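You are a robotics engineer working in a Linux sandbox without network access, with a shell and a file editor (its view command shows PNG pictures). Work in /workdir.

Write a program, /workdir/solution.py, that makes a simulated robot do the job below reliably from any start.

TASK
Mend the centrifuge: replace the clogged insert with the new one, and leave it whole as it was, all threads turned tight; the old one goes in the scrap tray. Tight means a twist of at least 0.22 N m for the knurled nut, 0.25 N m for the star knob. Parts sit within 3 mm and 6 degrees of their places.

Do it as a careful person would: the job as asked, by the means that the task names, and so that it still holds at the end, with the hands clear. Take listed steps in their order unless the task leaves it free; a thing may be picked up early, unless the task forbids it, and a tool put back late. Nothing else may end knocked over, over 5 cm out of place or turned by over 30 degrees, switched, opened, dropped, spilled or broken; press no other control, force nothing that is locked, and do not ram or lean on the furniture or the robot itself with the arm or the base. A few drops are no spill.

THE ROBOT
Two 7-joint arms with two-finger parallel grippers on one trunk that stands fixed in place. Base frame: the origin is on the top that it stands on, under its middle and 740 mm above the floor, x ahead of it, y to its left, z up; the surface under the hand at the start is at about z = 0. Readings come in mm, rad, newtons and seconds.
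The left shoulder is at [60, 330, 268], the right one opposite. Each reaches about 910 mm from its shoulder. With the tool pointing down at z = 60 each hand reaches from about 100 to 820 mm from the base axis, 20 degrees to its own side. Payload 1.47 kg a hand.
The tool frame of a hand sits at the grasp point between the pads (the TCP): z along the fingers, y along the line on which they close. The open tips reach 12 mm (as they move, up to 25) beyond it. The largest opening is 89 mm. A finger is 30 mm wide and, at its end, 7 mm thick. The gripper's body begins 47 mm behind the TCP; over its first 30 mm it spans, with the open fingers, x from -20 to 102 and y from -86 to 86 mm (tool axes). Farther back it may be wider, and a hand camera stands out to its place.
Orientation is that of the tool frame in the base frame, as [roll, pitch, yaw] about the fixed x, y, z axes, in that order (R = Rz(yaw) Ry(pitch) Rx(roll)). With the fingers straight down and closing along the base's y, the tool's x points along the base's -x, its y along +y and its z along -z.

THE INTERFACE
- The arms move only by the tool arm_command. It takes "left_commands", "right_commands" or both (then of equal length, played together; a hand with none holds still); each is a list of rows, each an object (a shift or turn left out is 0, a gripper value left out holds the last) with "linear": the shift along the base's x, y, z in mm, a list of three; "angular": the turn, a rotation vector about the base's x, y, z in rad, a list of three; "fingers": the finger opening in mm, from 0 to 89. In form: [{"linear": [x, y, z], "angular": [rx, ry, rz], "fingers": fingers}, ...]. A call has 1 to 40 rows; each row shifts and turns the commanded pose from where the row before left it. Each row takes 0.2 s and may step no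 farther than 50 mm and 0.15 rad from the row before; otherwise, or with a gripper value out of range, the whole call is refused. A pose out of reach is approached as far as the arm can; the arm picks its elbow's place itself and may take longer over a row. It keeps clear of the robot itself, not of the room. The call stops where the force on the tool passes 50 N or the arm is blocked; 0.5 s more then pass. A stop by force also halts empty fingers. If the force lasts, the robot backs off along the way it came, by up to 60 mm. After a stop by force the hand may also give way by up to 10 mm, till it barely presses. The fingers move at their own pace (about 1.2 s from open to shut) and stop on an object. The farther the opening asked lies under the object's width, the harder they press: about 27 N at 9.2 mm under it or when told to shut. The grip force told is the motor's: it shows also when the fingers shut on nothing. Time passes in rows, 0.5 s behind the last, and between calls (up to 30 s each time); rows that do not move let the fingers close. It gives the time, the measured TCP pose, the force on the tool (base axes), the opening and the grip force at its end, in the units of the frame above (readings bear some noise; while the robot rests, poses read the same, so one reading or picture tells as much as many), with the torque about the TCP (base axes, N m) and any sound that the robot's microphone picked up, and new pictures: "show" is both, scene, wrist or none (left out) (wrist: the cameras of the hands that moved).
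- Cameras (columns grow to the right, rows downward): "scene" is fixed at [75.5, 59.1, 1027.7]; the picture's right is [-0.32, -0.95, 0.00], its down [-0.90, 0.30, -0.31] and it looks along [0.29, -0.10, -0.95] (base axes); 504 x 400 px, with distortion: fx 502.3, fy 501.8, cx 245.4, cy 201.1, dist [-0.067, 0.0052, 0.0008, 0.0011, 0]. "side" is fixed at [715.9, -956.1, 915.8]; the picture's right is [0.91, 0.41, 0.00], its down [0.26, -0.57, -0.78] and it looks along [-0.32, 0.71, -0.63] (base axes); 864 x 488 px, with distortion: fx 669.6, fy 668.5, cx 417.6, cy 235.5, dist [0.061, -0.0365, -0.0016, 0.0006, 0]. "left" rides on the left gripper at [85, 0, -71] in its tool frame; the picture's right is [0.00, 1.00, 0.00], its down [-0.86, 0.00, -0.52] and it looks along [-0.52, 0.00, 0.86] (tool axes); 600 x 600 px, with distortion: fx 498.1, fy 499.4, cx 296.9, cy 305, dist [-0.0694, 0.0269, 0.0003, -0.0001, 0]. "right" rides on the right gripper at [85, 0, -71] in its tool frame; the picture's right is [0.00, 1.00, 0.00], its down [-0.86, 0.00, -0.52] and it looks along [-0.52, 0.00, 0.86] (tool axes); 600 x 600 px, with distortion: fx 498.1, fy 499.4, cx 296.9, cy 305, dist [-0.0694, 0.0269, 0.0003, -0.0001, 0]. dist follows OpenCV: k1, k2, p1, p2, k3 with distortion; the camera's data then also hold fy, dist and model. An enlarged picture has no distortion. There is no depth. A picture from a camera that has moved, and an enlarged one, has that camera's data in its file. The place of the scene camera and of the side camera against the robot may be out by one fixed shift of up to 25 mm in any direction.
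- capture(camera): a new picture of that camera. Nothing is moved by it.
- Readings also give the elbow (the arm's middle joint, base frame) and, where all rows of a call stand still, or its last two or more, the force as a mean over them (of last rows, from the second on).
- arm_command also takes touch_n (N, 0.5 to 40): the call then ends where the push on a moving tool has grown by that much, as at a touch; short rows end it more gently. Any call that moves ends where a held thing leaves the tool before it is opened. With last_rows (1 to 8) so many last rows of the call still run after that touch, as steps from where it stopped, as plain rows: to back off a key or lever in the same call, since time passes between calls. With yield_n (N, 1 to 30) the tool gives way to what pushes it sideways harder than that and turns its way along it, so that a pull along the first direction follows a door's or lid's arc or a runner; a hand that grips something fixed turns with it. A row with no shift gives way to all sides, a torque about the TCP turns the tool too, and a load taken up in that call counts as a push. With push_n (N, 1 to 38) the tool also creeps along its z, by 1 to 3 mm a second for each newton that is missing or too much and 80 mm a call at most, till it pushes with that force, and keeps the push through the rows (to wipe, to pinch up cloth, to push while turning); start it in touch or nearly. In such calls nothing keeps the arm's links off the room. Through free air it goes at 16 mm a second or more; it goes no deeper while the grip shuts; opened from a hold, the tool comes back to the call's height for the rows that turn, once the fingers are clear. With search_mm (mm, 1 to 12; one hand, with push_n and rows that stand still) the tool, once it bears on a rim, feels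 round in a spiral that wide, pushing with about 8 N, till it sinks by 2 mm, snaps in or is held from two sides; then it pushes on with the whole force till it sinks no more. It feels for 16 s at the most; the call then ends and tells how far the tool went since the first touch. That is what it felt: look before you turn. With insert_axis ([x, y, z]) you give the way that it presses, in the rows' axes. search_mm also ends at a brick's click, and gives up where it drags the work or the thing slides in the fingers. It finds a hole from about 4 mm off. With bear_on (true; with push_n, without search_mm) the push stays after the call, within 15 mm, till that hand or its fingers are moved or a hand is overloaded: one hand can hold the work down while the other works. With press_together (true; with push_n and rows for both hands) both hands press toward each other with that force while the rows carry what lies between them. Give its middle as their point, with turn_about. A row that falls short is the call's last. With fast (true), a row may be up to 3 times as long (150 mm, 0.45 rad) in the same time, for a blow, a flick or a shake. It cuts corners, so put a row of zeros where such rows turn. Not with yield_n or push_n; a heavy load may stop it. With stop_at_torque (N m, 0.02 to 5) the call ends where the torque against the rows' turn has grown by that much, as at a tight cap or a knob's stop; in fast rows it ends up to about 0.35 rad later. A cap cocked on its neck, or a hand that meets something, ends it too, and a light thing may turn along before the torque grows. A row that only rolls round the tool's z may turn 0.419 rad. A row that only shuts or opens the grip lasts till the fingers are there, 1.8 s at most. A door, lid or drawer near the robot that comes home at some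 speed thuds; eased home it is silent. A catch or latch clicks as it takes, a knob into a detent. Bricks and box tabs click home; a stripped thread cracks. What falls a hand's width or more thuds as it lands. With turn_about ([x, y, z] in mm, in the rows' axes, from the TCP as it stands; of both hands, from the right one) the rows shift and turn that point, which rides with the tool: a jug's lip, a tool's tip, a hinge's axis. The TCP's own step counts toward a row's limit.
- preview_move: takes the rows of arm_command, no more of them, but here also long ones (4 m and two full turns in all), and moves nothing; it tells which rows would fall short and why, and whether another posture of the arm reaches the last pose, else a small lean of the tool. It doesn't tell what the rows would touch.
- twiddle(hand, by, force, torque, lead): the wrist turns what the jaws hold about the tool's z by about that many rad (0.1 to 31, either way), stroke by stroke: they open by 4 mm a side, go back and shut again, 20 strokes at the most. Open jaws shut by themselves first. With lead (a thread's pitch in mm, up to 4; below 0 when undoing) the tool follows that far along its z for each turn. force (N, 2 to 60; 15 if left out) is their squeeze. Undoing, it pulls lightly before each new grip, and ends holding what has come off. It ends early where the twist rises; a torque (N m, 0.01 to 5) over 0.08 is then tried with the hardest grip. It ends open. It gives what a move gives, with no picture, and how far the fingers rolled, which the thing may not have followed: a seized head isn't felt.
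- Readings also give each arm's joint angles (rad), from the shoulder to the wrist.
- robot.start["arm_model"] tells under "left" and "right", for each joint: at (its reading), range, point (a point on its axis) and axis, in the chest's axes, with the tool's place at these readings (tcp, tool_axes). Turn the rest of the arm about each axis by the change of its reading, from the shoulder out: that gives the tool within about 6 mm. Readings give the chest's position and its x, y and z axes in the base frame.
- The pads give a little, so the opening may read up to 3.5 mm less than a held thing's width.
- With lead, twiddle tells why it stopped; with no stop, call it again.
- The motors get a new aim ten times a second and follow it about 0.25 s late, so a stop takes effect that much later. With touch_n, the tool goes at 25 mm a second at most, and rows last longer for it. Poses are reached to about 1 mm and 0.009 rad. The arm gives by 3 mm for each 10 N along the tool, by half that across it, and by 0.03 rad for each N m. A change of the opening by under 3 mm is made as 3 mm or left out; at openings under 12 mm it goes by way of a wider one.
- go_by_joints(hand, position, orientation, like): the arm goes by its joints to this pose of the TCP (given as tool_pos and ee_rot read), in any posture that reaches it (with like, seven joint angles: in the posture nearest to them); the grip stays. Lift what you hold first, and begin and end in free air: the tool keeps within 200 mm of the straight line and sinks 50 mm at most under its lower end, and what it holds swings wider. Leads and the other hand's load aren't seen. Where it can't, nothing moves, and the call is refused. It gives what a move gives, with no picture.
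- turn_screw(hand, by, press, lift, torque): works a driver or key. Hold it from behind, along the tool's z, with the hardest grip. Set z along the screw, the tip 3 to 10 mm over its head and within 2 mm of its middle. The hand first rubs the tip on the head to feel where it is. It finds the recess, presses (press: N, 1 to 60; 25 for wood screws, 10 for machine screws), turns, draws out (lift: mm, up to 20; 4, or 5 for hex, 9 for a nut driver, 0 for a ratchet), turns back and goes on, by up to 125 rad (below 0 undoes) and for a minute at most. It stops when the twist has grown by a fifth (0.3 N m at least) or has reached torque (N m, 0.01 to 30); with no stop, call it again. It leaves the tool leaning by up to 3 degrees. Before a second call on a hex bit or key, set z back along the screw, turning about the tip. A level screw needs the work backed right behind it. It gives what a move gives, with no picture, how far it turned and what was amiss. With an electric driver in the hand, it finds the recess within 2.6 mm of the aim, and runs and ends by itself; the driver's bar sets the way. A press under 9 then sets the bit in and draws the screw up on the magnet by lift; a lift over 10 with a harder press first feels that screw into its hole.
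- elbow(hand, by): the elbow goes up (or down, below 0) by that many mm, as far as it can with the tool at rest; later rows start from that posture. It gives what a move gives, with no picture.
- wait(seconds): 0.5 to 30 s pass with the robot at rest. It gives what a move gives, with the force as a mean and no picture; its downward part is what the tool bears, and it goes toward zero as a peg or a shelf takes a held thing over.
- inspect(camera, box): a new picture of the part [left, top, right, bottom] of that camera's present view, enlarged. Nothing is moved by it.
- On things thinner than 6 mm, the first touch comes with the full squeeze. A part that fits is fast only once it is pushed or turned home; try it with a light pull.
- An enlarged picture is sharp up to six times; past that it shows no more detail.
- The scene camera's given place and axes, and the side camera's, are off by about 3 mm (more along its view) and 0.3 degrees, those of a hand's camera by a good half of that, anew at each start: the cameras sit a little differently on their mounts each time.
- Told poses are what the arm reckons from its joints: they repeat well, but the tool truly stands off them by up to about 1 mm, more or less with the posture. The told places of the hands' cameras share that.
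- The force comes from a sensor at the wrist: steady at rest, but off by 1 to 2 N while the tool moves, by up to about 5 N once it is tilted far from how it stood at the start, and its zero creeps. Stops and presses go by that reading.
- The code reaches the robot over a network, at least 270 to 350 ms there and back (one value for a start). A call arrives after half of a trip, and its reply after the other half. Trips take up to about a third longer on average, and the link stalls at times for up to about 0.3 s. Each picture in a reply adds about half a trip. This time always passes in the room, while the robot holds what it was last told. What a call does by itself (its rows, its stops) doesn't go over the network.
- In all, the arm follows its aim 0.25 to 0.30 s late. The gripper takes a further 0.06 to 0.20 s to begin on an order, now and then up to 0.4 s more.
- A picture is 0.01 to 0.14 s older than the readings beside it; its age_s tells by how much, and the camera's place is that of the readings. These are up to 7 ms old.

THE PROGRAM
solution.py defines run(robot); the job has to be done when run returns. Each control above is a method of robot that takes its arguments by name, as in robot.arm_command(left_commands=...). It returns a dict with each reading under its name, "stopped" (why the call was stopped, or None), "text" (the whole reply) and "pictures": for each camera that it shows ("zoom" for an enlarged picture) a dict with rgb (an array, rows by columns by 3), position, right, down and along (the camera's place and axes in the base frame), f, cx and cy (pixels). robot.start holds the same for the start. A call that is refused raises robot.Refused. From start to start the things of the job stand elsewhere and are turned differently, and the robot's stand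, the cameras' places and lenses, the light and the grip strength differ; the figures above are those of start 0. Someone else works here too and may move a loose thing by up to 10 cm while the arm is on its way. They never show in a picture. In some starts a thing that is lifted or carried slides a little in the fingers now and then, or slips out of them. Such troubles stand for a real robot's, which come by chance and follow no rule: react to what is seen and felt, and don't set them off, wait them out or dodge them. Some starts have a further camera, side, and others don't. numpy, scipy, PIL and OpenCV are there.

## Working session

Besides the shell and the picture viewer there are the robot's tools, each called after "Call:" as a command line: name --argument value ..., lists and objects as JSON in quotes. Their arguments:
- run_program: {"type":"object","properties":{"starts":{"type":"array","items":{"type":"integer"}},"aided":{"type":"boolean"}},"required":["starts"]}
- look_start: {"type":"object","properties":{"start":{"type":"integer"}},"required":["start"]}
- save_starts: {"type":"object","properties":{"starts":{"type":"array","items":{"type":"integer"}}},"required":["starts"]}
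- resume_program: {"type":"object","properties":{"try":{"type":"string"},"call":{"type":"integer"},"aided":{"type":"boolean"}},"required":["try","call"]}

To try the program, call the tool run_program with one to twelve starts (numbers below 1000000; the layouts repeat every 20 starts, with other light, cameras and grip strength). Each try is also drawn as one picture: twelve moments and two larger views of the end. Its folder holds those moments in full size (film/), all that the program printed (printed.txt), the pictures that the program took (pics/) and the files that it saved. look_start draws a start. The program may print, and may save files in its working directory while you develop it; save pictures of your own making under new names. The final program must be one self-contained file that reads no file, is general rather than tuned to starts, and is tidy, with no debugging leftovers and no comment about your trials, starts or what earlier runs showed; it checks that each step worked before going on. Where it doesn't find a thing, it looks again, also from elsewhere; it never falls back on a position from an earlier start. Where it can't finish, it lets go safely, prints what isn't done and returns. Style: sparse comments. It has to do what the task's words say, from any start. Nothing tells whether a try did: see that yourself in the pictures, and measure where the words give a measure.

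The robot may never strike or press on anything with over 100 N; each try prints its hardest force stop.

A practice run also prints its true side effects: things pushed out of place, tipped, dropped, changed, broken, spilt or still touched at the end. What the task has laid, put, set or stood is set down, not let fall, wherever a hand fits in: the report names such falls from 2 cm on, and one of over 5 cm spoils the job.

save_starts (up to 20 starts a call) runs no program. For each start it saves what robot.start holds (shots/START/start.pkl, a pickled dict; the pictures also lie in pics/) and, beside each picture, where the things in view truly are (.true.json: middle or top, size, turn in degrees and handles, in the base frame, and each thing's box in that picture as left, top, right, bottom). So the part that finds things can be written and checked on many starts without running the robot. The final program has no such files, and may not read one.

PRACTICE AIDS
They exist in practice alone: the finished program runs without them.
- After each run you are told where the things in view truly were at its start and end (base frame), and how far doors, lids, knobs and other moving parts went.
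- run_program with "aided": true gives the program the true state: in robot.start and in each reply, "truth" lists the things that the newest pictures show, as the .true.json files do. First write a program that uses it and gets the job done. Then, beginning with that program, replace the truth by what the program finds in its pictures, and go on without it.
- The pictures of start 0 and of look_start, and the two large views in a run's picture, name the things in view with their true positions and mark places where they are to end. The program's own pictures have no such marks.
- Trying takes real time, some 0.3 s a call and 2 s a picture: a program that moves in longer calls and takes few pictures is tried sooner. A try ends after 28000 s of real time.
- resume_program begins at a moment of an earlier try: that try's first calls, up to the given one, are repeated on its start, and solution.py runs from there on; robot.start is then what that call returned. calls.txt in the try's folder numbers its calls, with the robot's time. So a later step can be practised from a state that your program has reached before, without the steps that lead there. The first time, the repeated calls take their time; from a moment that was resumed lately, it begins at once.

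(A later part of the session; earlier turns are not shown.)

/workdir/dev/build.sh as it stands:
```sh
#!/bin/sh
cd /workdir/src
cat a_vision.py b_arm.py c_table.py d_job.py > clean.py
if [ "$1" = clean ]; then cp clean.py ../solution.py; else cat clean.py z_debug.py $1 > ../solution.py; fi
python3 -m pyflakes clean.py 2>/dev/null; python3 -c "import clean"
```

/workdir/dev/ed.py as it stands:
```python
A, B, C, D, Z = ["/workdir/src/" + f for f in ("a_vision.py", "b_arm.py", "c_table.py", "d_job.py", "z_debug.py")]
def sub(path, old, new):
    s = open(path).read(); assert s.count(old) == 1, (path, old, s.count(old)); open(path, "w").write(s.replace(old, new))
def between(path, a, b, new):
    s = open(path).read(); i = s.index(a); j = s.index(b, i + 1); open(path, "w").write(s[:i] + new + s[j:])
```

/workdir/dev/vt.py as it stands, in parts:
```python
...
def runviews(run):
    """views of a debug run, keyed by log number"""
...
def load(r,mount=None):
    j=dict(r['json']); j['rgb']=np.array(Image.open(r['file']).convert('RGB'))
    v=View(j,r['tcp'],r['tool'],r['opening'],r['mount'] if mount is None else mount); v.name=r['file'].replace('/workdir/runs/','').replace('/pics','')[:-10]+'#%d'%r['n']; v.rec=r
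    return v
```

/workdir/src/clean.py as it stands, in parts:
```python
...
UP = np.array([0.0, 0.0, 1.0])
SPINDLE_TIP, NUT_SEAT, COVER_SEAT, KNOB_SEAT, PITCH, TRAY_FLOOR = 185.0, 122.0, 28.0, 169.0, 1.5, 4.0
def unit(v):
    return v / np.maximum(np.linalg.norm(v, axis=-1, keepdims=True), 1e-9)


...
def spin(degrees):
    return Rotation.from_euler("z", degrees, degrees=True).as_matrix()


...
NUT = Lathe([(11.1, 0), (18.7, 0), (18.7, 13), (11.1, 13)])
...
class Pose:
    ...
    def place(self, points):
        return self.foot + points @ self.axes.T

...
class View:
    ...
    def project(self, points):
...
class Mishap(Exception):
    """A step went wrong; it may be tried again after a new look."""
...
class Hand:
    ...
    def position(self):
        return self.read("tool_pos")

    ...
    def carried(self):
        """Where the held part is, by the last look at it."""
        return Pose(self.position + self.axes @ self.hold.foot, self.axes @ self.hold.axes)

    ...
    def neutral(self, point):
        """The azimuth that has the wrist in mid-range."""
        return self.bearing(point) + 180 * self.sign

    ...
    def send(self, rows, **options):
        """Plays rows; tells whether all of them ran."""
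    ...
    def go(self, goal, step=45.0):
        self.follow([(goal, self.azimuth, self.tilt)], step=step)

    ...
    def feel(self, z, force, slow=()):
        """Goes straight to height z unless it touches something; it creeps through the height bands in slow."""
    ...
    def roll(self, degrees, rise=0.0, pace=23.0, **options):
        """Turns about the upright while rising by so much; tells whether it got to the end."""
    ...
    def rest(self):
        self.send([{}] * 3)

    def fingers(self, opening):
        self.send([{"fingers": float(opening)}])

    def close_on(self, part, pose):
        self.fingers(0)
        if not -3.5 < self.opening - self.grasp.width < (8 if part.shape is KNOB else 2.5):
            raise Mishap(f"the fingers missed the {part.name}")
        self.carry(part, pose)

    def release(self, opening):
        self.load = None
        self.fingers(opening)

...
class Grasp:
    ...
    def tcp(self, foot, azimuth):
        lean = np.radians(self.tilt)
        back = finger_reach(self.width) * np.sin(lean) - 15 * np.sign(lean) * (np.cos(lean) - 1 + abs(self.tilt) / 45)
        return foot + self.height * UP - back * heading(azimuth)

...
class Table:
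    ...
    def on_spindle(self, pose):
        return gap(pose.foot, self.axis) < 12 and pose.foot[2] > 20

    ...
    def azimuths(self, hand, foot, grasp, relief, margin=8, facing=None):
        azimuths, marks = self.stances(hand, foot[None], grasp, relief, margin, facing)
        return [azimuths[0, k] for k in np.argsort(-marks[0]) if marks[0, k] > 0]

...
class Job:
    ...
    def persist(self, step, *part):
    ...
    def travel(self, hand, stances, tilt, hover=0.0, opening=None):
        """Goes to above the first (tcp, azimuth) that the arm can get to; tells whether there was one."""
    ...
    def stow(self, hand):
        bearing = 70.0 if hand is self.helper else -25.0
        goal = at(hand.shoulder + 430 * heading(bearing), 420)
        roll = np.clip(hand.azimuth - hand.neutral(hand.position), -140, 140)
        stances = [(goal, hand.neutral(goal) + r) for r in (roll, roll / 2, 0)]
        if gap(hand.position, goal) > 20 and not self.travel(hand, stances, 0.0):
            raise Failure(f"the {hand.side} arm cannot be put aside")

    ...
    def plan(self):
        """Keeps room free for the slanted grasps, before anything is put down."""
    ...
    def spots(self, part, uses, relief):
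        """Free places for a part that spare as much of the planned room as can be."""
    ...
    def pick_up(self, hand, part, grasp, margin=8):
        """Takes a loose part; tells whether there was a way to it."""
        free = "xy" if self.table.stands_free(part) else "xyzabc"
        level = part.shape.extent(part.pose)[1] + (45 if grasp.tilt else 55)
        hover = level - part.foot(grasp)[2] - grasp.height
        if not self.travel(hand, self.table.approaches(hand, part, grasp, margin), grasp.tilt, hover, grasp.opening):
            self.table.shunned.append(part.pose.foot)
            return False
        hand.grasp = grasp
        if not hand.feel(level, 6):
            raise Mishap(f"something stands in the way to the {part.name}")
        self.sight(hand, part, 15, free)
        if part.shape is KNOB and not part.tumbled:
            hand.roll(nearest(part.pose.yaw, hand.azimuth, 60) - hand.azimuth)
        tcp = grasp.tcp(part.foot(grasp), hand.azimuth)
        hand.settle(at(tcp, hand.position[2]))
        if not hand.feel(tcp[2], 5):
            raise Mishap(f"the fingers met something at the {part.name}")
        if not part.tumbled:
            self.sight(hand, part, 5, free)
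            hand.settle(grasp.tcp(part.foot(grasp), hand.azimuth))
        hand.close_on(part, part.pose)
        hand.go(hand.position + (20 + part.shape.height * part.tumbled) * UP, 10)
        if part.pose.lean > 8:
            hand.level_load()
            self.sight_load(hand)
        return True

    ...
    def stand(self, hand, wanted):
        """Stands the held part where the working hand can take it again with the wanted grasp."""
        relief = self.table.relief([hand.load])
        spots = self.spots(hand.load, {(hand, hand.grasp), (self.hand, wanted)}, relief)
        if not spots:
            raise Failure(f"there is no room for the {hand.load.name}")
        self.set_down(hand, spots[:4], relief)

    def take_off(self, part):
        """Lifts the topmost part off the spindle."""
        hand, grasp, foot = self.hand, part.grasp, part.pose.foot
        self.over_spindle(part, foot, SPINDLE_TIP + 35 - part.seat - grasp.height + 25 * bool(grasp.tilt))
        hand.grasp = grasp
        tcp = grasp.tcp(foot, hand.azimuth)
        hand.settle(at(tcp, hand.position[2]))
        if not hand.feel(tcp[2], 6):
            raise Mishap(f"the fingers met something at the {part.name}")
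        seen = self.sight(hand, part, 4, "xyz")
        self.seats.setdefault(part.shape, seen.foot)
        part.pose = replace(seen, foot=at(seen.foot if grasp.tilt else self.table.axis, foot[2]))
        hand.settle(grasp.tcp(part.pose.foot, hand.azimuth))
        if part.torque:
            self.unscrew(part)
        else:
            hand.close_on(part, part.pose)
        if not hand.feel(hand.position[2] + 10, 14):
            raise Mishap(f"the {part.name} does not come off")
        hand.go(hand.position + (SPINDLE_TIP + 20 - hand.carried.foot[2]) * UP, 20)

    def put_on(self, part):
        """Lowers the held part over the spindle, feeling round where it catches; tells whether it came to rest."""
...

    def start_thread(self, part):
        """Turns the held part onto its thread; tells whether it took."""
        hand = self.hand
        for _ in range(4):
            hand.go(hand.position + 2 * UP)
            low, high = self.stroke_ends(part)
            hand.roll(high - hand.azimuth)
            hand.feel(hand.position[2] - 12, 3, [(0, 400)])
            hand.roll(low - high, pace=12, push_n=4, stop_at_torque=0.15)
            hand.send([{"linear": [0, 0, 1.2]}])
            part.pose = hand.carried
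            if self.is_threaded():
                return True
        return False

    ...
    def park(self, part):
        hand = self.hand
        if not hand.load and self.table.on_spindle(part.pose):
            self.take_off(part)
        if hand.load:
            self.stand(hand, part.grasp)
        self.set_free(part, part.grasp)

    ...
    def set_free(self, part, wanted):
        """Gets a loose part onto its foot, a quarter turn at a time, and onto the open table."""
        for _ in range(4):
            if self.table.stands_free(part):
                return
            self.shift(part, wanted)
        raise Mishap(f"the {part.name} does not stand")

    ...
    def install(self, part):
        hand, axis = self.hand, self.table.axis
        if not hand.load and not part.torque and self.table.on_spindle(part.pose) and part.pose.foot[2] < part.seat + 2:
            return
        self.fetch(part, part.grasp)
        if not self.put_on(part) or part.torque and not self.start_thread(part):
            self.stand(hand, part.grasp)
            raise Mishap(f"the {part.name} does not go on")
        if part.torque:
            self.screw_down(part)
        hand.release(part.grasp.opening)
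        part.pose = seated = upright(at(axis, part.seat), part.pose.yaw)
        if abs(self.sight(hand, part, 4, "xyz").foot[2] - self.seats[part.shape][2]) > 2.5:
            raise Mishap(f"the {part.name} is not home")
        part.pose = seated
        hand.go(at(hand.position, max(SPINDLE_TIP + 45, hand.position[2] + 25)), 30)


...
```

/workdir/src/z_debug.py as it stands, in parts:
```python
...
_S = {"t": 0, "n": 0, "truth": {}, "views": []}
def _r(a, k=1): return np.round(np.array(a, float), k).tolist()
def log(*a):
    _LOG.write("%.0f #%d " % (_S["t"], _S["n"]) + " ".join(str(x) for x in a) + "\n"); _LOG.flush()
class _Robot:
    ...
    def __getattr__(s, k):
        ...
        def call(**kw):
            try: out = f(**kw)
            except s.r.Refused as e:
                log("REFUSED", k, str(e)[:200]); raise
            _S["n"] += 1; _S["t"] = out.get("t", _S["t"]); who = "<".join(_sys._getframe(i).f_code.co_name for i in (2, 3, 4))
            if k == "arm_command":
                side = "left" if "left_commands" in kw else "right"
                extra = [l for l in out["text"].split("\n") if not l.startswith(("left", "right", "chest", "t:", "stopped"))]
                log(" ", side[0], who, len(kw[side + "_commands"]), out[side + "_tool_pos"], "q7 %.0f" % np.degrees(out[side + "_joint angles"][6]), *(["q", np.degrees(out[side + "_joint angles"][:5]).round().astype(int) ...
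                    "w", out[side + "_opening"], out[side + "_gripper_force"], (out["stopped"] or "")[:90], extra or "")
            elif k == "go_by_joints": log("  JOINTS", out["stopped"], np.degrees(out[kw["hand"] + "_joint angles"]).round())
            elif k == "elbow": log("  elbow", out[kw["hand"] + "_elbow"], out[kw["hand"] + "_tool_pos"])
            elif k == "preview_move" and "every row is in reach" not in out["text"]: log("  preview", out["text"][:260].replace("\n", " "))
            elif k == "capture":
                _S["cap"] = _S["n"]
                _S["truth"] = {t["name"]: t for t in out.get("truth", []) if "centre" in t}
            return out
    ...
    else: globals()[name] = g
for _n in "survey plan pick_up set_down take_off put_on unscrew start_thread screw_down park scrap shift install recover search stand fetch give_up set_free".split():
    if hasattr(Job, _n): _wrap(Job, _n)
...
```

```bash
cd /workdir; sed -n '186,215p;438,570p' runs/021_start56/log.txt | cut -c1-190; ls -la --time-style=full-iso runs/021_start*/log.txt runs/021_start56/pics | head -20
```

```text
343 #158   r send<follow<go 4 [369.2, 150.6, 232.6] q7 -153 F [0.6, 0.0, -0.4] Tz -0.02 w 36.3 27.9  
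343 #158 > stand right G(37 2.8 t0)
343 #158 > set_down right
348 #160   r send<follow<attempt 35 [377.5, 40.3, 187.1] q7 -88 q [3, 8, 48, 117, -7] F [0.4, 0.0, 0.0] Tz -0.02 w 0.0 15.3 stopped in row 15 (right hand): the held thing left the tool; the 
348 #160 ! travel the knurled nut slipped out of the fingers
348 #160 ! set_down the knurled nut slipped out of the fingers
348 #160 ! stand the knurled nut slipped out of the fingers
348 #160 ! park the knurled nut slipped out of the fingers
348 #160 > recover knurled nut
350 #161   r send<fingers<back_off 1 [377.6, 40.3, 187.0] q7 -88 F [0.3, -0.1, 0.2] Tz -0.02 w 59.6 0.1  
351 #162   r send<feel<back_off 2 [377.2, 40.6, 212.0] q7 -89 F [0.6, -0.2, -0.3] Tz -0.02 w 59.6 0.1  
351 #162 > search knurled nut
356 #164   r send<follow<attempt 15 [354.7, 14.1, 420.7] q7 -27 q [-6, -39, 39, 121, 36] F [-0.1, -0.5, 1.4] Tz 0.0 w 88.8 0.0  
357 #165   elbow [-40.2, -352.8, 546.8] [355.1, 13.7, 420.4]
357 #165 < travel right -31.0 = True
359 #166   r send<rest<overlook 3 [355.1, 13.8, 420.7] q7 -12 F [0.1, -0.7, 1.7] Tz 0.03 w 88.8 0.1  
363 #169   r send<follow<attempt 7 [332.2, 45.3, 232.4] q7 -16 q [28, -20, 27, 147, 22] F [-0.1, -0.5, 1.6] Tz 0.01 w 88.8 0.0  
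363 #169 < travel right -31.0 = True
364 #170   r send<rest<overlook 3 [332.6, 45.2, 232.8] q7 -16 F [-0.1, -0.5, 1.7] Tz 0.0 w 88.8 0.0  
367 #173   r send<follow<attempt 5 [388.2, -2.4, 232.9] q7 -14 q [23, -20, 24, 147, 20] F [0.2, -0.4, 1.5] Tz 0.02 w 88.8 0.1  
367 #173 < travel right -31.0 = True
368 #174   r send<rest<overlook 3 [388.1, -2.2, 232.8] q7 -14 F [0.2, -0.4, 1.6] Tz 0.02 w 88.8 0.1  
368 #175    fallen 2 [384.0, 49.0, 0.0] P([383.62, 48.32, -0.33] y-0 l1 s0.98) truth []
368 #175 < examine knurled nut [383.8, 48.9, 6.5] = P([383.62, 48.32, 0.0] y-0 l0 s0.00)
372 #177   r send<follow<attempt 7 [360.3, 21.6, 420.2] q7 -11 q [23, -28, 21, 122, 15] F [-0.1, -0.8, 1.4] Tz 0.02 w 88.8 0.1  
372 #177 < travel right -31.0 = True
374 #178   r send<rest<overlook 3 [360.4, 21.4, 420.4] q7 -11 F [-0.1, -0.9, 1.6] Tz 0.03 w 88.8 0.0  
374 #179 < find_tray = P([215.96, -195.11, 0.0] y18 l0 s0.65)
374 #179 > park knurled nut
374 #179 > set_free knurled nut G(37 2.8 t0)
734 #350 > install knurled nut
734 #350 > fetch knurled nut G(37 2.8 t0)
734 #350 > set_free knurled nut G(37 2.8 t0)
734 #350 > pick_up right knurled nut G(37 2.8 t0)
740 #352   r send<follow<attempt 23 [383.5, 48.5, 179.4] q7 133 q [65, 8, -17, 115, 3] F [1.0, -0.3, 0.6] Tz -0.01 w 60.1 0.0  
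740 #352 < travel right 0.0 41.1 60 = True
745 #353   r send<feel<pick_up 6 [383.4, 48.5, 67.8] q7 128 F [1.1, -0.4, 0.9] Tz -0.01 w 60.1 0.0  
745 #354    sight NUT P([383.79, 47.34, 0.0] y-0 l0 s0.78) d [0.17, -0.98, 0.0]
747 #355   r send<settle<pick_up 2 [383.7, 47.2, 67.9] q7 128 F [0.8, -0.1, 0.7] Tz -0.02 w 60.1 0.1  
750 #356   r send<feel<pick_up 3 [384.0, 47.5, 27.2] q7 126 F [0.9, -0.4, 0.5] Tz -0.02 w 60.1 0.0  
750 #357    sight NUT P([383.8, 47.56, 0.0] y-0 l0 s0.72) d [0.01, 0.23, 0.0]
753 #358   r send<fingers<close_on 1 [383.9, 47.4, 27.1] q7 126 F [0.6, -0.3, 0.9] Tz -0.02 w 36.8 28.2  
754 #359   r send<follow<go 4 [384.1, 47.1, 47.0] q7 127 F [0.9, -0.2, 0.0] Tz -0.02 w 36.8 28.0  
754 #359 < pick_up = True
754 #359 > put_on knurled nut
761 #361   r send<follow<attempt 27 [369.0, 150.9, 231.8] q7 -1 q [60, 20, -3, 91, 1] F [0.9, -0.6, -0.2] Tz 0.0 w 36.8 28.2  
761 #361 < travel right 0.0 83.0 None = True
761 #362    sight_load NUT P([368.52, 151.37, 205.09] y143 l0 s0.78) d [-0.44, 0.65, 0.39]
764 #363   r send<settle<put_on 3 [370.5, 149.7, 226.7] q7 -1 F [0.8, -0.3, 0.0] Tz -0.03 w 36.8 28.0  
773 #364   r send<feel<put_on 40 [370.6, 149.6, 160.3] q7 -1 F [0.9, -0.3, -0.1] Tz -0.02 w 36.8 28.5  
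775 #365   r send<feel<put_on 5 [370.3, 149.5, 153.8] q7 -1 F [1.0, -0.2, -0.1] Tz -0.01 w 36.8 28.0  
775 #365 < put_on = True
775 #365 > start_thread knurled nut
776 #366   r send<follow<go 2 [370.0, 149.5, 156.1] q7 -1 F [0.9, -0.1, -0.1] Tz -0.02 w 36.8 27.8  
778 #367   r send<roll<start_thread 7 [370.2, 149.6, 156.6] q7 -143 F [1.0, -0.2, -0.1] Tz -0.01 w 36.8 27.7  
781 #368   r send<feel<start_thread 8 [370.6, 150.0, 149.0] q7 -144 F [1.0, 0.1, 0.9] Tz -0.02 w 36.8 28.2 stopped in row 8 (right hand): the force on the tool changed by as much as was aske
787 #369   r send<roll<start_thread 26 [370.1, 150.0, 148.2] q7 144 F [1.0, 0.3, 1.5] Tz -0.04 w 36.8 28.0  
788 #370   r send<start_thread<g 1 [369.8, 149.8, 148.4] q7 144 F [0.9, -0.1, -0.2] Tz -0.02 w 36.8 27.5  
789 #371   r send<is_threaded<g 2 [370.0, 150.0, 151.9] q7 144 F [0.8, -0.2, -0.4] Tz -0.01 w 36.8 27.6  
789 #371 < is_threaded = False
790 #372   r send<follow<go 2 [370.1, 149.9, 154.4] q7 144 F [1.1, -0.4, -0.4] Tz -0.02 w 36.8 28.3  
794 #373   r send<roll<start_thread 13 [370.6, 149.6, 154.0] q7 -135 F [0.7, 0.1, -0.1] Tz -0.02 w 36.8 28.0  
796 #374   r send<feel<start_thread 8 [370.6, 149.7, 148.0] q7 -135 F [0.9, 0.3, 0.6] Tz -0.01 w 36.8 27.6 stopped in row 6 (right hand): the force on the tool changed by as much as was aske
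802 #375   r send<roll<start_thread 26 [370.7, 150.2, 146.9] q7 152 F [0.0, 0.0, 5.3] Tz 0.01 w 36.8 28.1  
803 #376   r send<start_thread<g 1 [370.7, 150.2, 146.9] q7 152 F [1.0, 0.6, 1.4] Tz -0.03 w 36.8 27.6  
804 #377   r send<is_threaded<g 2 [370.3, 149.9, 149.5] q7 152 F [0.9, -0.1, -0.1] Tz -0.02 w 36.8 27.5  
804 #377 < is_threaded = False
805 #378   r send<follow<go 2 [370.5, 150.0, 151.4] q7 152 F [1.0, 0.0, 0.0] Tz -0.01 w 36.8 27.3  
809 #379   r send<roll<start_thread 14 [370.6, 149.9, 151.2] q7 -135 F [1.4, -0.1, -0.2] Tz -0.01 w 36.8 27.4  
811 #380   r send<feel<start_thread 8 [370.3, 149.9, 146.8] q7 -134 F [1.0, 0.0, 1.0] Tz -0.01 w 36.8 27.5 stopped in row 6 (right hand): the force on the tool changed by as much as was aske
817 #381   r send<roll<start_thread 26 [370.3, 150.3, 146.3] q7 151 F [0.6, -0.5, 3.3] Tz -0.03 w 36.8 27.8  
818 #382   r send<start_thread<g 1 [370.4, 150.2, 146.3] q7 151 F [1.0, -0.1, 1.0] Tz -0.03 w 36.8 28.5  
819 #383   r send<is_threaded<g 2 [370.2, 149.8, 149.5] q7 151 F [0.9, -0.2, -0.4] Tz -0.03 w 36.8 28.0  
819 #383 < is_threaded = False
821 #384   r send<follow<go 2 [370.1, 150.0, 151.0] q7 151 F [0.9, -0.4, -0.2] Tz -0.03 w 36.8 27.8  
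824 #385   r send<roll<start_thread 14 [370.4, 149.8, 151.1] q7 -134 F [0.8, 0.4, 0.2] Tz -0.02 w 36.8 27.7  
826 #386   r send<feel<start_thread 8 [370.7, 150.4, 146.4] q7 -134 F [1.0, 0.0, 1.0] Tz -0.02 w 36.8 28.2 stopped in row 6 (right hand): the force on the tool changed by as much as was aske
832 #387   r send<roll<start_thread 26 [370.5, 150.3, 144.8] q7 151 F [-0.3, -1.2, 3.9] Tz -0.02 w 36.3 27.7  
834 #388   r send<start_thread<g 1 [370.5, 150.3, 144.8] q7 151 F [0.6, -0.1, 1.3] Tz -0.03 w 36.3 27.8  
835 #389   r send<is_threaded<g 2 [370.2, 150.0, 148.9] q7 151 F [1.0, -0.3, -0.2] Tz -0.02 w 36.3 27.7  
835 #389 < is_threaded = False
835 #389 < start_thread = False
835 #389 > stand right G(37 2.8 t0)
835 #389 > set_down right
841 #391   r send<follow<attempt 27 [350.3, -99.9, 185.6] q7 20 q [56, -17, -17, 141, -6] F [0.8, -0.2, -0.6] Tz -0.02 w 36.3 27.6  
841 #391 < travel right 0.0 45 = True
841 #392    sight_load NUT P([349.49, -99.88, 162.95] y109 l0 s0.76) d [-0.73, -0.58, 4.07]
851 #393   r send<feel<set_down 18 [350.3, -99.8, 24.5] q7 12 F [0.2, -0.6, 1.1] Tz -0.02 w 36.3 27.9 stopped in row 15 (right hand): the force on the tool changed by as much as was asked; t
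853 #394   r send<fingers<release 1 [350.3, -99.8, 24.5] q7 12 F [0.7, -0.4, 0.5] Tz -0.02 w 59.6 0.1  
853 #395    sight NUT P([349.3, -99.89, 0.0] y109 l0 s0.77) d [-0.23, -0.19, 0.0]
855 #396   r send<follow<go 3 [349.8, -100.3, 53.0] q7 15 F [0.7, -0.3, 0.7] Tz -0.01 w 59.6 0.0  
855 #396 ! install the knurled nut does not go on
855 #396 > recover knurled nut
856 #397   r send<fingers<back_off 1 [349.7, -100.3, 52.8] q7 15 F [0.6, -0.5, 0.7] Tz -0.01 w 59.6 0.2  
858 #398   r send<feel<back_off 2 [350.2, -99.4, 78.6] q7 17 F [0.6, -0.3, 0.7] Tz -0.02 w 59.6 0.0  
858 #398 > search knurled nut
862 #400   r send<follow<attempt 14 [321.1, -123.1, 419.9] q7 10 q [54, -52, -9, 137, -12] F [0.5, -0.7, 1.8] Tz 0.06 w 88.8 0.1  
863 #401   elbow [-49.9, -496.0, 489.0] [321.2, -123.1, 419.4]
863 #401 < travel right -31.0 = True
864 #402   r send<rest<overlook 3 [321.2, -123.1, 419.5] q7 10 F [0.6, -0.6, 2.0] Tz 0.05 w 88.8 0.0  
868 #405   r send<follow<attempt 7 [299.6, -91.7, 232.6] q7 12 q [55, -51, -12, 168, -17] F [0.4, -1.0, 2.2] Tz 0.06 w 88.8 0.1  
868 #405 < travel right -31.0 = True
870 #406   r send<rest<overlook 3 [299.7, -91.7, 232.9] q7 12 F [0.5, -1.1, 2.1] Tz 0.07 w 88.8 0.1  
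872 #409   r send<follow<attempt 5 [344.9, -149.0, 232.7] q7 14 q [44, -52, -14, 168, -20] F [0.3, -1.1, 2.0] Tz 0.09 w 88.8 0.0  
872 #409 < travel right -31.0 = True
874 #410   r send<rest<overlook 3 [344.7, -148.7, 232.6] q7 14 F [0.5, -1.1, 1.9] Tz 0.09 w 88.8 0.1  
874 #411    fallen 2 [350.0, -98.0, 0.0] P([349.93, -98.81, -0.19] y-0 l0 s0.93) truth []
874 #411 < examine knurled nut [350.2, -98.0, 6.5] = P([349.93, -98.81, 0.0] y-0 l0 s0.00)
878 #413   r send<follow<attempt 7 [321.8, -120.6, 420.4] q7 10 q [53, -52, -8, 137, -12] F [0.9, -1.1, 2.1] Tz 0.1 w 88.8 0.1  
878 #413 < travel right -31.0 = True
879 #414   r send<rest<overlook 3 [322.0, -120.8, 419.9] q7 10 F [0.8, -1.1, 2.1] Tz 0.1 w 88.8 0.1  
879 #415 < find_tray = P([215.84, -193.82, 0.0] y18 l0 s0.97)
879 #415 > install knurled nut
879 #415 > fetch knurled nut G(37 2.8 t0)
879 #415 > set_free knurled nut G(37 2.8 t0)
879 #415 > pick_up right knurled nut G(37 2.8 t0)
884 #417   r send<follow<attempt 11 [349.9, -99.6, 182.3] q7 18 q [51, -16, -12, 141, -4] F [1.0, -0.5, 0.6] Tz -0.01 w 59.6 0.2  
884 #417 < travel right 0.0 41.1 60 = True
889 #418   r send<feel<pick_up 6 [350.1, -99.0, 68.3] q7 15 F [0.7, -0.4, 0.8] Tz -0.01 w 59.6 0.2  
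889 #419    sight NUT P([349.45, -99.87, 0.0] y-0 l0 s0.72) d [-0.48, -1.07, 0.0]
891 #420   r send<settle<pick_up 2 [349.4, -100.2, 68.2] q7 15 F [0.8, -0.6, 1.1] Tz -0.02 w 59.6 0.0  
894 #421   r send<feel<pick_up 3 [349.3, -99.9, 26.8] q7 12 F [0.7, -0.6, 0.9] Tz -0.01 w 59.6 0.1  
894 #422    sight NUT P([349.35, -100.15, 0.0] y-0 l0 s0.77) d [-0.11, -0.28, 0.0]
897 #423   r send<fingers<close_on 1 [349.3, -100.0, 26.9] q7 12 F [0.8, -0.6, 1.2] Tz -0.01 w 36.3 28.0  
898 #424   r send<follow<go 4 [349.2, -100.0, 47.1] q7 14 F [1.1, -0.3, -0.2] Tz -0.01 w 36.3 27.6  
898 #424 < pick_up = True
898 #424 > put_on knurled nut
903 #426   r send<follow<attempt 17 [369.0, 150.8, 231.7] q7 -1 q [60, 20, -4, 91, 1] F [0.7, -0.5, 0.0] Tz -0.02 w 36.3 27.8  
903 #426 < travel right 0.0 83.0 None = True
903 #427    sight_load NUT P([369.29, 151.7, 205.22] y34 l0 s0.78) d [0.17, 1.12, 0.42]
906 #428   r send<settle<put_on 3 [369.5, 148.9, 226.5] q7 -1 F [1.0, -0.3, -0.2] Tz -0.02 w 36.3 27.7  
915 #429   r send<feel<put_on 40 [369.3, 149.2, 160.0] q7 -2 F [0.9, -0.7, 0.0] Tz -0.01 w 36.3 27.5  
916 #430   r send<feel<put_on 5 [369.4, 149.3, 153.5] q7 -2 F [0.5, -0.6, 0.0] Tz -0.01 w 36.3 27.6  
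916 #430 < put_on = True
916 #430 > start_thread knurled nut
918 #431   r send<follow<go 2 [369.3, 149.3, 155.6] q7 -2 F [0.8, -0.7, 0.2] Tz -0.01 w 36.3 27.6  
920 #432   r send<roll<start_thread 7 [370.1, 149.5, 156.5] q7 -143 F [3.2, 2.0, -0.4] Tz -0.01 w 36.3 27.5  
922 #433   r send<feel<start_thread 8 [369.5, 150.0, 150.9] q7 -143 F [1.4, 0.3, 1.2] Tz 0.0 w 36.3 28.0 stopped in row 6 (right hand): the force on the tool changed by as much as was asked;
928 #434   r send<roll<start_thread 26 [369.7, 149.7, 150.0] q7 145 F [1.5, 1.9, 2.7] Tz 0.01 w 36.3 27.9  
929 #435   r send<start_thread<g 1 [369.7, 149.6, 150.0] q7 145 F [2.2, 3.3, 0.6] Tz -0.01 w 36.3 28.1  
930 #436   r send<is_threaded<g 2 [369.8, 149.5, 151.3] q7 145 F [4.1, 5.8, -4.0] Tz -0.01 w 36.3 28.2  
932 #437   r send<is_threaded<g 1 [369.8, 149.6, 151.1] q7 145 F [2.1, 2.9, 1.9] Tz -0.01 w 36.3 27.9  
932 #437 < is_threaded = True
932 #437 < start_thread = True
932 #437 > screw_down knurled nut
934 #438   r send<fingers<release 1 [369.9, 149.7, 150.7] q7 145 F [0.7, -0.9, 0.6] Tz -0.01 w 59.6 0.0  
937 #439   r send<roll<screw_down 13 [369.1, 148.9, 149.6] q7 -136 F [0.8, -0.7, 0.8] Tz -0.02 w 59.6 0.1  
939 #440   r send<settle<screw_down 2 [368.8, 150.8, 151.0] q7 -136 F [0.6, -0.5, 0.7] Tz -0.02 w 59.6 0.1  
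941 #441   r send<fingers<close_on 1 [369.1, 150.6, 151.1] q7 -136 F [1.3, -1.0, 1.3] Tz -0.01 w 36.3 27.8  
949 #442   r send<roll<screw_down 38 [369.8, 150.4, 150.9] q7 149 F [1.3, -0.9, 0.7] Tz -0.02 w 36.3 28.0  
951 #443   r send<fingers<release 1 [369.8, 150.3, 150.8] q7 149 F [0.9, -0.9, 0.6] Tz -0.01 w 59.6 0.0  
954 #444   r send<roll<screw_down 14 [368.7, 150.5, 151.2] q7 -136 F [0.8, -0.7, 0.4] Tz 0.0 w 59.6 0.2  
956 #445   r send<settle<screw_down 2 [369.2, 150.6, 149.9] q7 -135 F [0.6, -0.5, 0.6] Tz 0.0 w 59.6 0.1  
958 #446   r send<fingers<close_on 1 [369.6, 150.4, 150.1] q7 -135 F [1.2, -1.2, 1.2] Tz -0.02 w 37.2 27.5  
966 #447   r send<roll<screw_down 38 [369.9, 150.0, 149.8] q7 149 F [1.2, -1.1, 1.2] Tz -0.02 w 37.2 27.4  
968 #448   r send<fingers<release 1 [369.9, 150.0, 149.7] q7 149 F [0.9, -0.8, 0.6] Tz -0.01 w 60.5 0.1  
971 #449   r send<roll<screw_down 14 [369.8, 150.3, 149.8] q7 -135 F [0.8, -0.3, 0.4] Tz -0.02 w 60.5 0.1  
973 #450   r send<settle<screw_down 2 [369.0, 150.8, 149.9] q7 -135 F [0.8, -0.7, 0.7] Tz -0.02 w 60.5 0.0  
974 #451   r send<fingers<close_on 1 [369.1, 150.7, 150.0] q7 -135 F [1.2, -1.2, 0.9] Tz -0.03 w 37.2 27.8  
983 #452   r send<roll<screw_down 38 [369.1, 149.7, 150.2] q7 150 F [1.3, -1.5, 1.3] Tz -0.02 w 37.2 27.6  
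984 #453   r send<fingers<release 1 [369.5, 150.4, 150.2] q7 150 F [0.9, -0.9, 0.7] Tz -0.02 w 60.1 0.0  
988 #454   r send<roll<screw_down 14 [369.1, 149.9, 150.2] q7 -135 F [0.8, -0.9, 0.6] Tz -0.02 w 60.1 0.0  
990 #455   r send<fingers<close_on 1 [369.1, 150.0, 150.2] q7 -135 F [0.9, -1.0, 1.1] Tz -0.03 w 36.3 27.3  
-rw-r--r-- 1 agent agent  55826 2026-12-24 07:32:45.608896566 +0000 runs/021_start41/log.txt
-rw-r--r-- 1 agent agent  57427 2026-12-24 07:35:45.552902129 +0000 runs/021_start43/log.txt
-rw-r--r-- 1 agent agent 105429 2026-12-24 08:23:52.373034930 +0000 runs/021_start56/log.txt

runs/021_start56/pics:
total 49396
drwxr-xr-x 2 agent agent  12288 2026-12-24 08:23:36.963078209 +0000 .
drwxr-xr-x 4 agent agent   4096 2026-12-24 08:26:46.824996780 +0000 ..
-rw-r--r-- 1 agent agent    270 1970-01-01 00:00:00.000000000 +0000 000_left.json
-rw-r--r-- 1 agent agent 559543 1970-01-01 00:00:00.000000000 +0000 000_left.png
-rw-r--r-- 1 agent agent    271 1970-01-01 00:00:00.000000000 +0000 000_right.json
-rw-r--r-- 1 agent agent 505691 1970-01-01 00:00:00.000000000 +0000 000_right.png
-rw-r--r-- 1 agent agent    273 1970-01-01 00:00:00.000000000 +0000 000_scene.json
-rw-r--r-- 1 agent agent 333844 1970-01-01 00:00:00.000000000 +0000 000_scene.png
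-rw-r--r-- 1 agent agent    274 1970-01-01 00:00:00.000000000 +0000 000_side.json
-rw-r--r-- 1 agent agent 652790 1970-01-01 00:00:00.000000000 +0000 000_side.png
-rw-r--r-- 1 agent agent    276 1970-01-01 00:00:00.000000000 +0000 009_right.json
-rw-r--r-- 1 agent agent 510536 1970-01-01 00:00:00.000000000 +0000 009_right.png
-rw-r--r-- 1 agent agent    274 1970-01-01 00:00:00.000000000 +0000 014_right.json
-rw-r--r-- 1 agent agent 508191 1970-01-01 00:00:00.000000000 +0000 014_right.png
```

```bash
cd /workdir; cat dev/show.py; ls runs/021_start56/pics | grep png | tr '\n' ' ' | cut -c1-1200; sed -n '137,142p' runs/021_start56/log.txt | cut -c1-150; grep -n "sight NUT" runs/021_start43/log.txt | cut -c1-100
```

```text
import sys; sys.path.insert(0,'/workdir/dev')
from vt import *
ims=[]
for a in sys.argv[1:]:
    run,ns=a.split(':'); d,V=runviews(run)
    for n in ns.split(','):
        n=min(V,key=lambda k:abs(k-int(n))); v=load(V[n])
        fits=[(globals()[f[2]],Pose(f[5],f[6])) for f in V[n]['fits']]
        ims.append(draw(v,fits,size=450,crop=False))
sheet(ims,min(3,len(ims)))
000_left.png 000_right.png 000_scene.png 000_side.png 009_right.png 014_right.png 019_right.png 025_right.png 033_right.png 037_right.png 041_right.png 047_right.png 1018_right.png 1022_right.png 105_right.png 109_right.png 115_right.png 122_right.png 125_right.png 131_right.png 138_right.png 141_right.png 147_right.png 202_right.png 207_right.png 211_right.png 215_right.png 220_right.png 226_right.png 229_right.png 237_right.png 245_right.png 248_right.png 256_right.png 263_right.png 266_right.png 272_right.png 277_right.png 281_right.png 292_right.png 297_right.png 301_right.png 305_right.png 310_right.png 314_right.png 321_right.png 327_right.png 332_right.png 335_right.png 342_right.png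 348_right.png 353_right.png 357_right.png 366_right.png 370_right.png 374_right.png 378_right.png 383_right.png 385_right.png 392_right.png 397_right.png 403_right.png 406_right.png 411_right.png 443_right.png 446_right.png 455_right.png 459_right.png 463_right.png 467_right.png 471_right.png 474_right.png 479_right.png 602_right.png 605_right.png 636_right.png 639_right.png 646_right.png 650_right.png 655_right.png 659_right.png 664_right.png 668_right.png 680_right.png 684_right.png 688_right.
242 #114 > take_off knurled nut
246 #116   r send<follow<attempt 14 [368.7, 150.7, 223.4] q7 7 q [34, 22, 28, 92, -11] F [0.2, -0.1, 0.5] Tz -0.01 w 59.6 0.1  
246 #116 < travel right 0.0 71.1 60 = True
250 #117   r send<feel<take_off 4 [369.0, 150.5, 148.5] q7 9 F [0.5, 0.0, 0.5] Tz -0.02 w 59.6 0.0  
250 #118    sight NUT P([369.47, 150.49, 122.64] y-30 l0 s0.61) d [0.41, 0.15, 0.64]
250 #118 > unscrew knurled nut
152:290 #128    sight NUT P([220.29, 100.76, 123.01] y-30 l0 s0.56) d [0.65, 0.84, 1.01]
204:406 #174    sight NUT P([323.31, -350.68, 0.0] y-15 l0 s0.78) d [-0.36, 0.14, 0.0]
424:813 #335    sight NUT P([323.1, -350.61, 0.0] y-15 l0 s0.72) d [-0.2, 0.07, 0.0]
426:816 #337    sight NUT P([323.19, -350.82, 0.0] y-15 l0 s0.79) d [0.09, -0.22, 0.0]
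490:961 #394    sight NUT P([219.01, 100.15, 122.53] y125 l0 s0.64) d [-0.63, 0.23, 0.53]
```

```bash
cd /workdir; cat dev/vt.py; cat > dev/t19.py <<'E'
import sys; sys.path.insert(0,'/workdir/dev')
from vt import *
ims=[]
for run,n,foot in (("021_start56",118,None),("021_start43",337,None),("021_start43",335,None),("021_start56",357,None),("021_start56",354,None),("021_start56",175,[383.6,48.3,0])):
    d,V=runviews(run); v=load(V[n])
    if foot is None: foot=V[n]['fits'][0][5]
    c=v.project(np.array(foot)+6*UP); r=int(30*v.focal[0]/np.linalg.norm(np.array(foot)-v.eye))
    im=cv2.getRectSubPix(v.rgb,(2*r,2*r),tuple(map(float,c)))
    ims.append(cv2.resize(im,(450,450),interpolation=cv2.INTER_CUBIC))
im=np.vstack([np.hstack(ims[:3]),np.hstack(ims[3:])])
cv2.imwrite('/workdir/pics/a.png',im[...,::-1])
E
python3 dev/t19.py
```

```text
import sys,json,glob,numpy as np,cv2
sys.path.insert(0,'/workdir/src')
from clean import *
from PIL import Image
# camera axes in tool frame
def view(f,opening=89,mount=None):
    if not f.startswith('/'): f='/workdir/runs/'+f
    d=json.load(open(f[:-4]+'.json')); d['rgb']=np.array(Image.open(f).convert('RGB'))
    A=np.array([d['right'],d['down'],d['along']])
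    c,s=0.8565,0.5162
    B=np.array([[0,1,0],[-c,0,-s],[-s,0,c]])
    tool=A.T@B; u,_,v=np.linalg.svd(tool); tool=u@v
    tcp=np.array(d['position'])-tool@np.array([85,0,-71.])
    v=View(d,tcp,tool,opening,np.zeros(3) if mount is None else mount); v.name=f.replace('/workdir/runs/','').replace('/pics','')
    return v
def draw(v,items,size=420,crop=True,pad=25,mask=False):
    im=np.uint8(255*(v.rgb/255)**0.7)
    if mask: im[v.covered]=im[v.covered]*0.6+np.array([80,0,0])
    px=[v.project(v.edges_of(s,p,5)[0]) for s,p in items]
    if crop and px:
        a=np.clip(np.vstack(px),0,600); c=(a.min(0)+a.max(0))/2; h=(a.max(0)-a.min(0)).max()/2+pad
    else: c=np.array([300,300.]); h=300
    k=size/2/h; M=np.array([[-k,0,size/2+k*c[0]],[0,-k,size/2+k*c[1]]])
    out=cv2.warpAffine(im,M,(size,size),flags=cv2.INTER_CUBIC)
    for a in px:
        for q in a@M[:,:2].T+M[:,2]: cv2.circle(out,tuple(np.int32(q*16)),14,(0,255,0),-1,cv2.LINE_AA,4)
    cv2.putText(out,v.name[-26:],(2,12),0,0.4,(255,255,0))
    return out
def sheet(ims,n,f='/workdir/pics/a.png'):
    ims=list(ims)
    while len(ims)%n: ims.append(np.zeros_like(ims[0]))
    Image.fromarray(np.vstack([np.hstack(ims[i:i+n]) for i in range(0,len(ims),n)])).save(f)
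import pickle,os
def runviews(run):
    """views of a debug run, keyed by log number"""
    d=pickle.load(open(f'/workdir/runs/{run}/dump.pkl','rb'))
    files=[f for f in sorted(glob.glob(f'/workdir/runs/{run}/pics/*.png'),key=lambda f:int(os.path.basename(f).split('_')[0])) if not os.path.basename(f).startswith('000')]
    out={}
    k=0
    for r in d['views']:
        while k<len(files):
            j=json.load(open(files[k][:-4]+'.json')); k+=1
            if np.abs(np.array(j['position'])-r['told']).max()<0.06: break
        else: break
        r['file']=files[k-1]; r['json']=j; out[r['n']]=r
    return d,out
def load(r,mount=None):
    j=dict(r['json']); j['rgb']=np.array(Image.open(r['file']).convert('RGB'))
    v=View(j,r['tcp'],r['tool'],r['opening'],r['mount'] if mount is None else mount); v.name=r['file'].replace('/workdir/runs/','').replace('/pics','')[:-10]+'#%d'%r['n']; v.rec=r
    return v
```

View /workdir/pics/a.png

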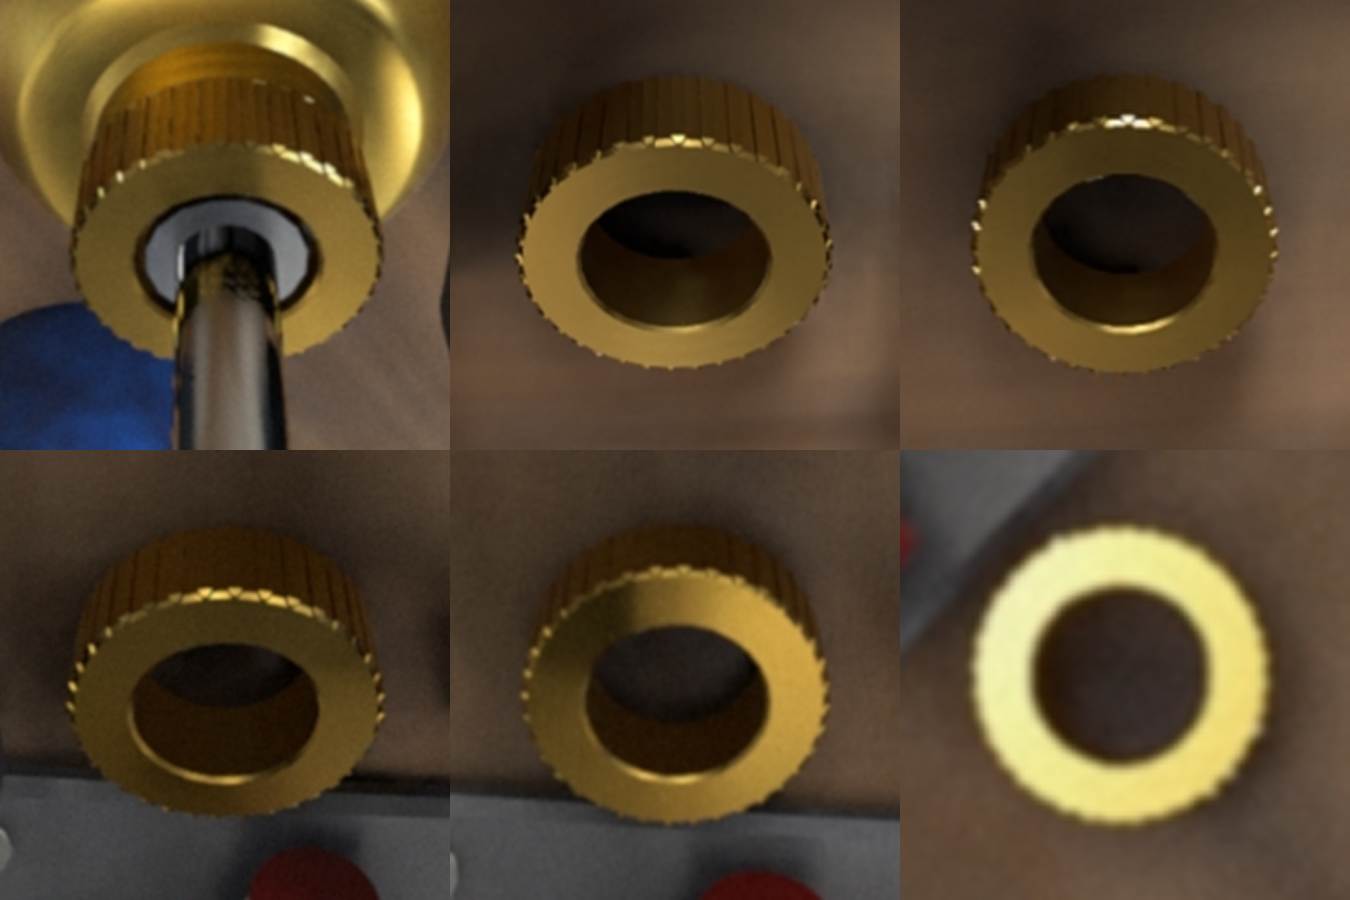

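```bash
cd /workdir; cat > dev/e1.py <<'E'
import sys; sys.path.insert(0,'/workdir/dev')
from ed import *
sub(D,'''            hand.feel(hand.position[2] - 12, 3, [(0, 400)])
            hand.roll(low - high, pace=12''','''            hand.feel(hand.position[2] - 12, 3, [(0, 400)])
            if not attempt and hand.carried.foot[2] < part.seat + 4:
                self.turn_over(part)
                raise Mishap(f"the {part.name} slid over its thread")
            hand.roll(low - high, pace=12''')
sub(D,'''        for _ in range(4):
            hand.go(hand.position + 2 * UP)''','''        for attempt in range(4):
            hand.go(hand.position + 2 * UP)''')
sub(D,'''    def start_thread(self, part):''','''    def turn_over(self, part):
        """The nut looks the same from both sides, but has only one that takes the thread."""
        self.lift_off(part)
        self.stand(self.hand, part.grasp)
        part.pose = Pose(part.pose.place(part.shape.height * UP), part.pose.axes * [1, -1, -1])
        self.set_free(part, part.grasp)

    def start_thread(self, part):''')
sub(D,'''            hand.close_on(part, part.pose)
        if not hand.feel(hand.position[2] + 10, 14):''','''            hand.close_on(part, part.pose)
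        self.lift_off(part)

    def lift_off(self, part):
        hand = self.hand
        if not hand.feel(hand.position[2] + 10, 14):''')
sub(D,'''        if not self.put_on(part) or part.torque and not self.start_thread(part):
            self.stand''','''        if not self.put_on(part) or part.torque and not self.start_thread(part):
            self.lift_off(part)
            self.stand''')
sub(D,'''        hand.go(hand.position + (SPINDLE_TIP + 20 - hand.carried.foot[2]) * UP, 20)''','''        hand.go(hand.position + max(SPINDLE_TIP + 20 - hand.carried.foot[2], 0) * UP, 20)''')
sub(Z,'''            _S["n"] += 1;''','''            if _S["t"] > _S.get("cap_t", 1800): raise TimeoutError("debug cap")
            _S["n"] += 1;''')
sub(Z,'''stand fetch give_up set_free''','''stand fetch give_up set_free turn_over''')
E
python3 dev/e1.py
cat > src/z_exp.py <<'E'


_S["cap_t"] = 1500
_dropped = set()
def _drop(self, part):
    hand, table = self.hand, self.table
    rng = _S.setdefault("rng", np.random.default_rng(int(abs(table.axis).sum() * 100)))
    _dropped.add(part)
    relief = table.relief([part]); grasp = hand.grasp
    spot = self.spots(part, [(hand, grasp)], relief)[0]
    mode = int(rng.choice([0, 1, 2, 2]))
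    if mode == 1:
        spot = table.tray.place(np.array([75 + rng.uniform(-.2, .8) * part.shape.radius, rng.uniform(-50, 50), 0]) @ spin(90 * rng.integers(4)))
    azs = table.azimuths(hand, spot + 100 * UP, grasp, relief) + [hand.neutral(spot)]
    tilt = grasp.tilt if mode < 2 else (-40.0 if grasp.tilt else rng.choice([-55.0, 55.0]))
    if not self.travel(hand, [(grasp.tcp(spot + 110 * UP, a), a) for a in azs], tilt):
        if not self.travel(hand, [(grasp.tcp(spot + 110 * UP, a), a) for a in azs], grasp.tilt): return
    part.pose = hand.carried
    hand.load = None
    v = unit(np.r_[rng.normal(size=2), 0]) * 25
    if mode == 0: hand.send([{"linear": (-v).tolist()}] * 2 + [{"linear": (1.8 * v).tolist(), "fingers": grasp.width + 12}] + [{"linear": (1.8 * v).tolist()}] * 2 + [{}] * 3)
    else: hand.fingers(grasp.width + 12); hand.rest()
    log("DROP", part.name, mode)
    raise Mishap("DROP %s %d" % (part.name, mode))
def _tell(what, part):
    t = _S["truth"].get(part.name)
    line = "  %s %.0fs %s est %s lean %.0f true %s" % (what, _S["t"], part.name, _r(part.pose.place(part.shape.height / 2 * UP), 0), part.pose.lean, t and (t["centre"], t["tilt"]))
    log("TELL", line)
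    if what != "found" or part.pose.lean > 5 or not t or t["tilt"] > 5: print(line)
_sd, _po, _se = Job.set_down, Job.put_on, Job.search
def _set_down(self, hand, spots, relief):
    if hand.load not in _dropped and hand is self.hand: _drop(self, hand.load)
    part = hand.load
    _sd(self, hand, spots, relief); _tell("put", part)
def _put_on(self, part):
    if part not in _dropped: _drop(self, part)
    return _po(self, part)
def _search(self, part):
    _se(self, part); _tell("found", part)
Job.set_down, Job.put_on, Job.search = _set_down, _put_on, _search
def _exp(self):
    self.stow(self.helper); self.persist(self.survey); self.plan()
    for verb, step, part in self.steps[:8]:
        try:
            self.persist(step, part)
            if part.shape is NUT:
                part.pose = Pose(part.pose.place(part.shape.height * UP), part.pose.axes * [1, -1, -1])
                print("  flipping")
                self.persist(lambda p: self.park(p), part)
        except Failure as e:
            print("FAILED", part.name, e); log("FAILED", part.name, e)
            if self.hand.load: self.hand.release(89)
            if self.helper.load: self.helper.release(89)
            if self.table.on_spindle(part.pose): return
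Job.run = _exp
E
dev/build.sh z_exp.py; grep -n "tilt" runs/020_start5/log.txt | head -3; python3 - <<'E'
import pickle
d=pickle.load(open('/workdir/runs/020_start5/dump.pkl','rb'))
print(d['views'][12]['truth'])
E
```

```text
{'new insert': {'name': 'new insert', 'centre': [344.0, 223.0, 27.0], 'size': [64.0, 64.0, 54.0], 'yaw': -112.0, 'tilt': 0, 'foot_top_z': [0.0, 54.0]}, 'outer cover': {'name': 'outer cover', 'centre': [370.0, 50.0, 99.0], 'size': [96.0, 96.0, 141.0], 'yaw': -92.0, 'tilt': 0, 'foot_top_z': [28.0, 169.0]}, 'star knob': {'name': 'star knob', 'centre': [346.0, -45.0, 11.0], 'size': [49.0, 43.0, 22.0], 'yaw': 91.0, 'tilt': 0, 'foot_top_z': [0.0, 22.0]}}
```

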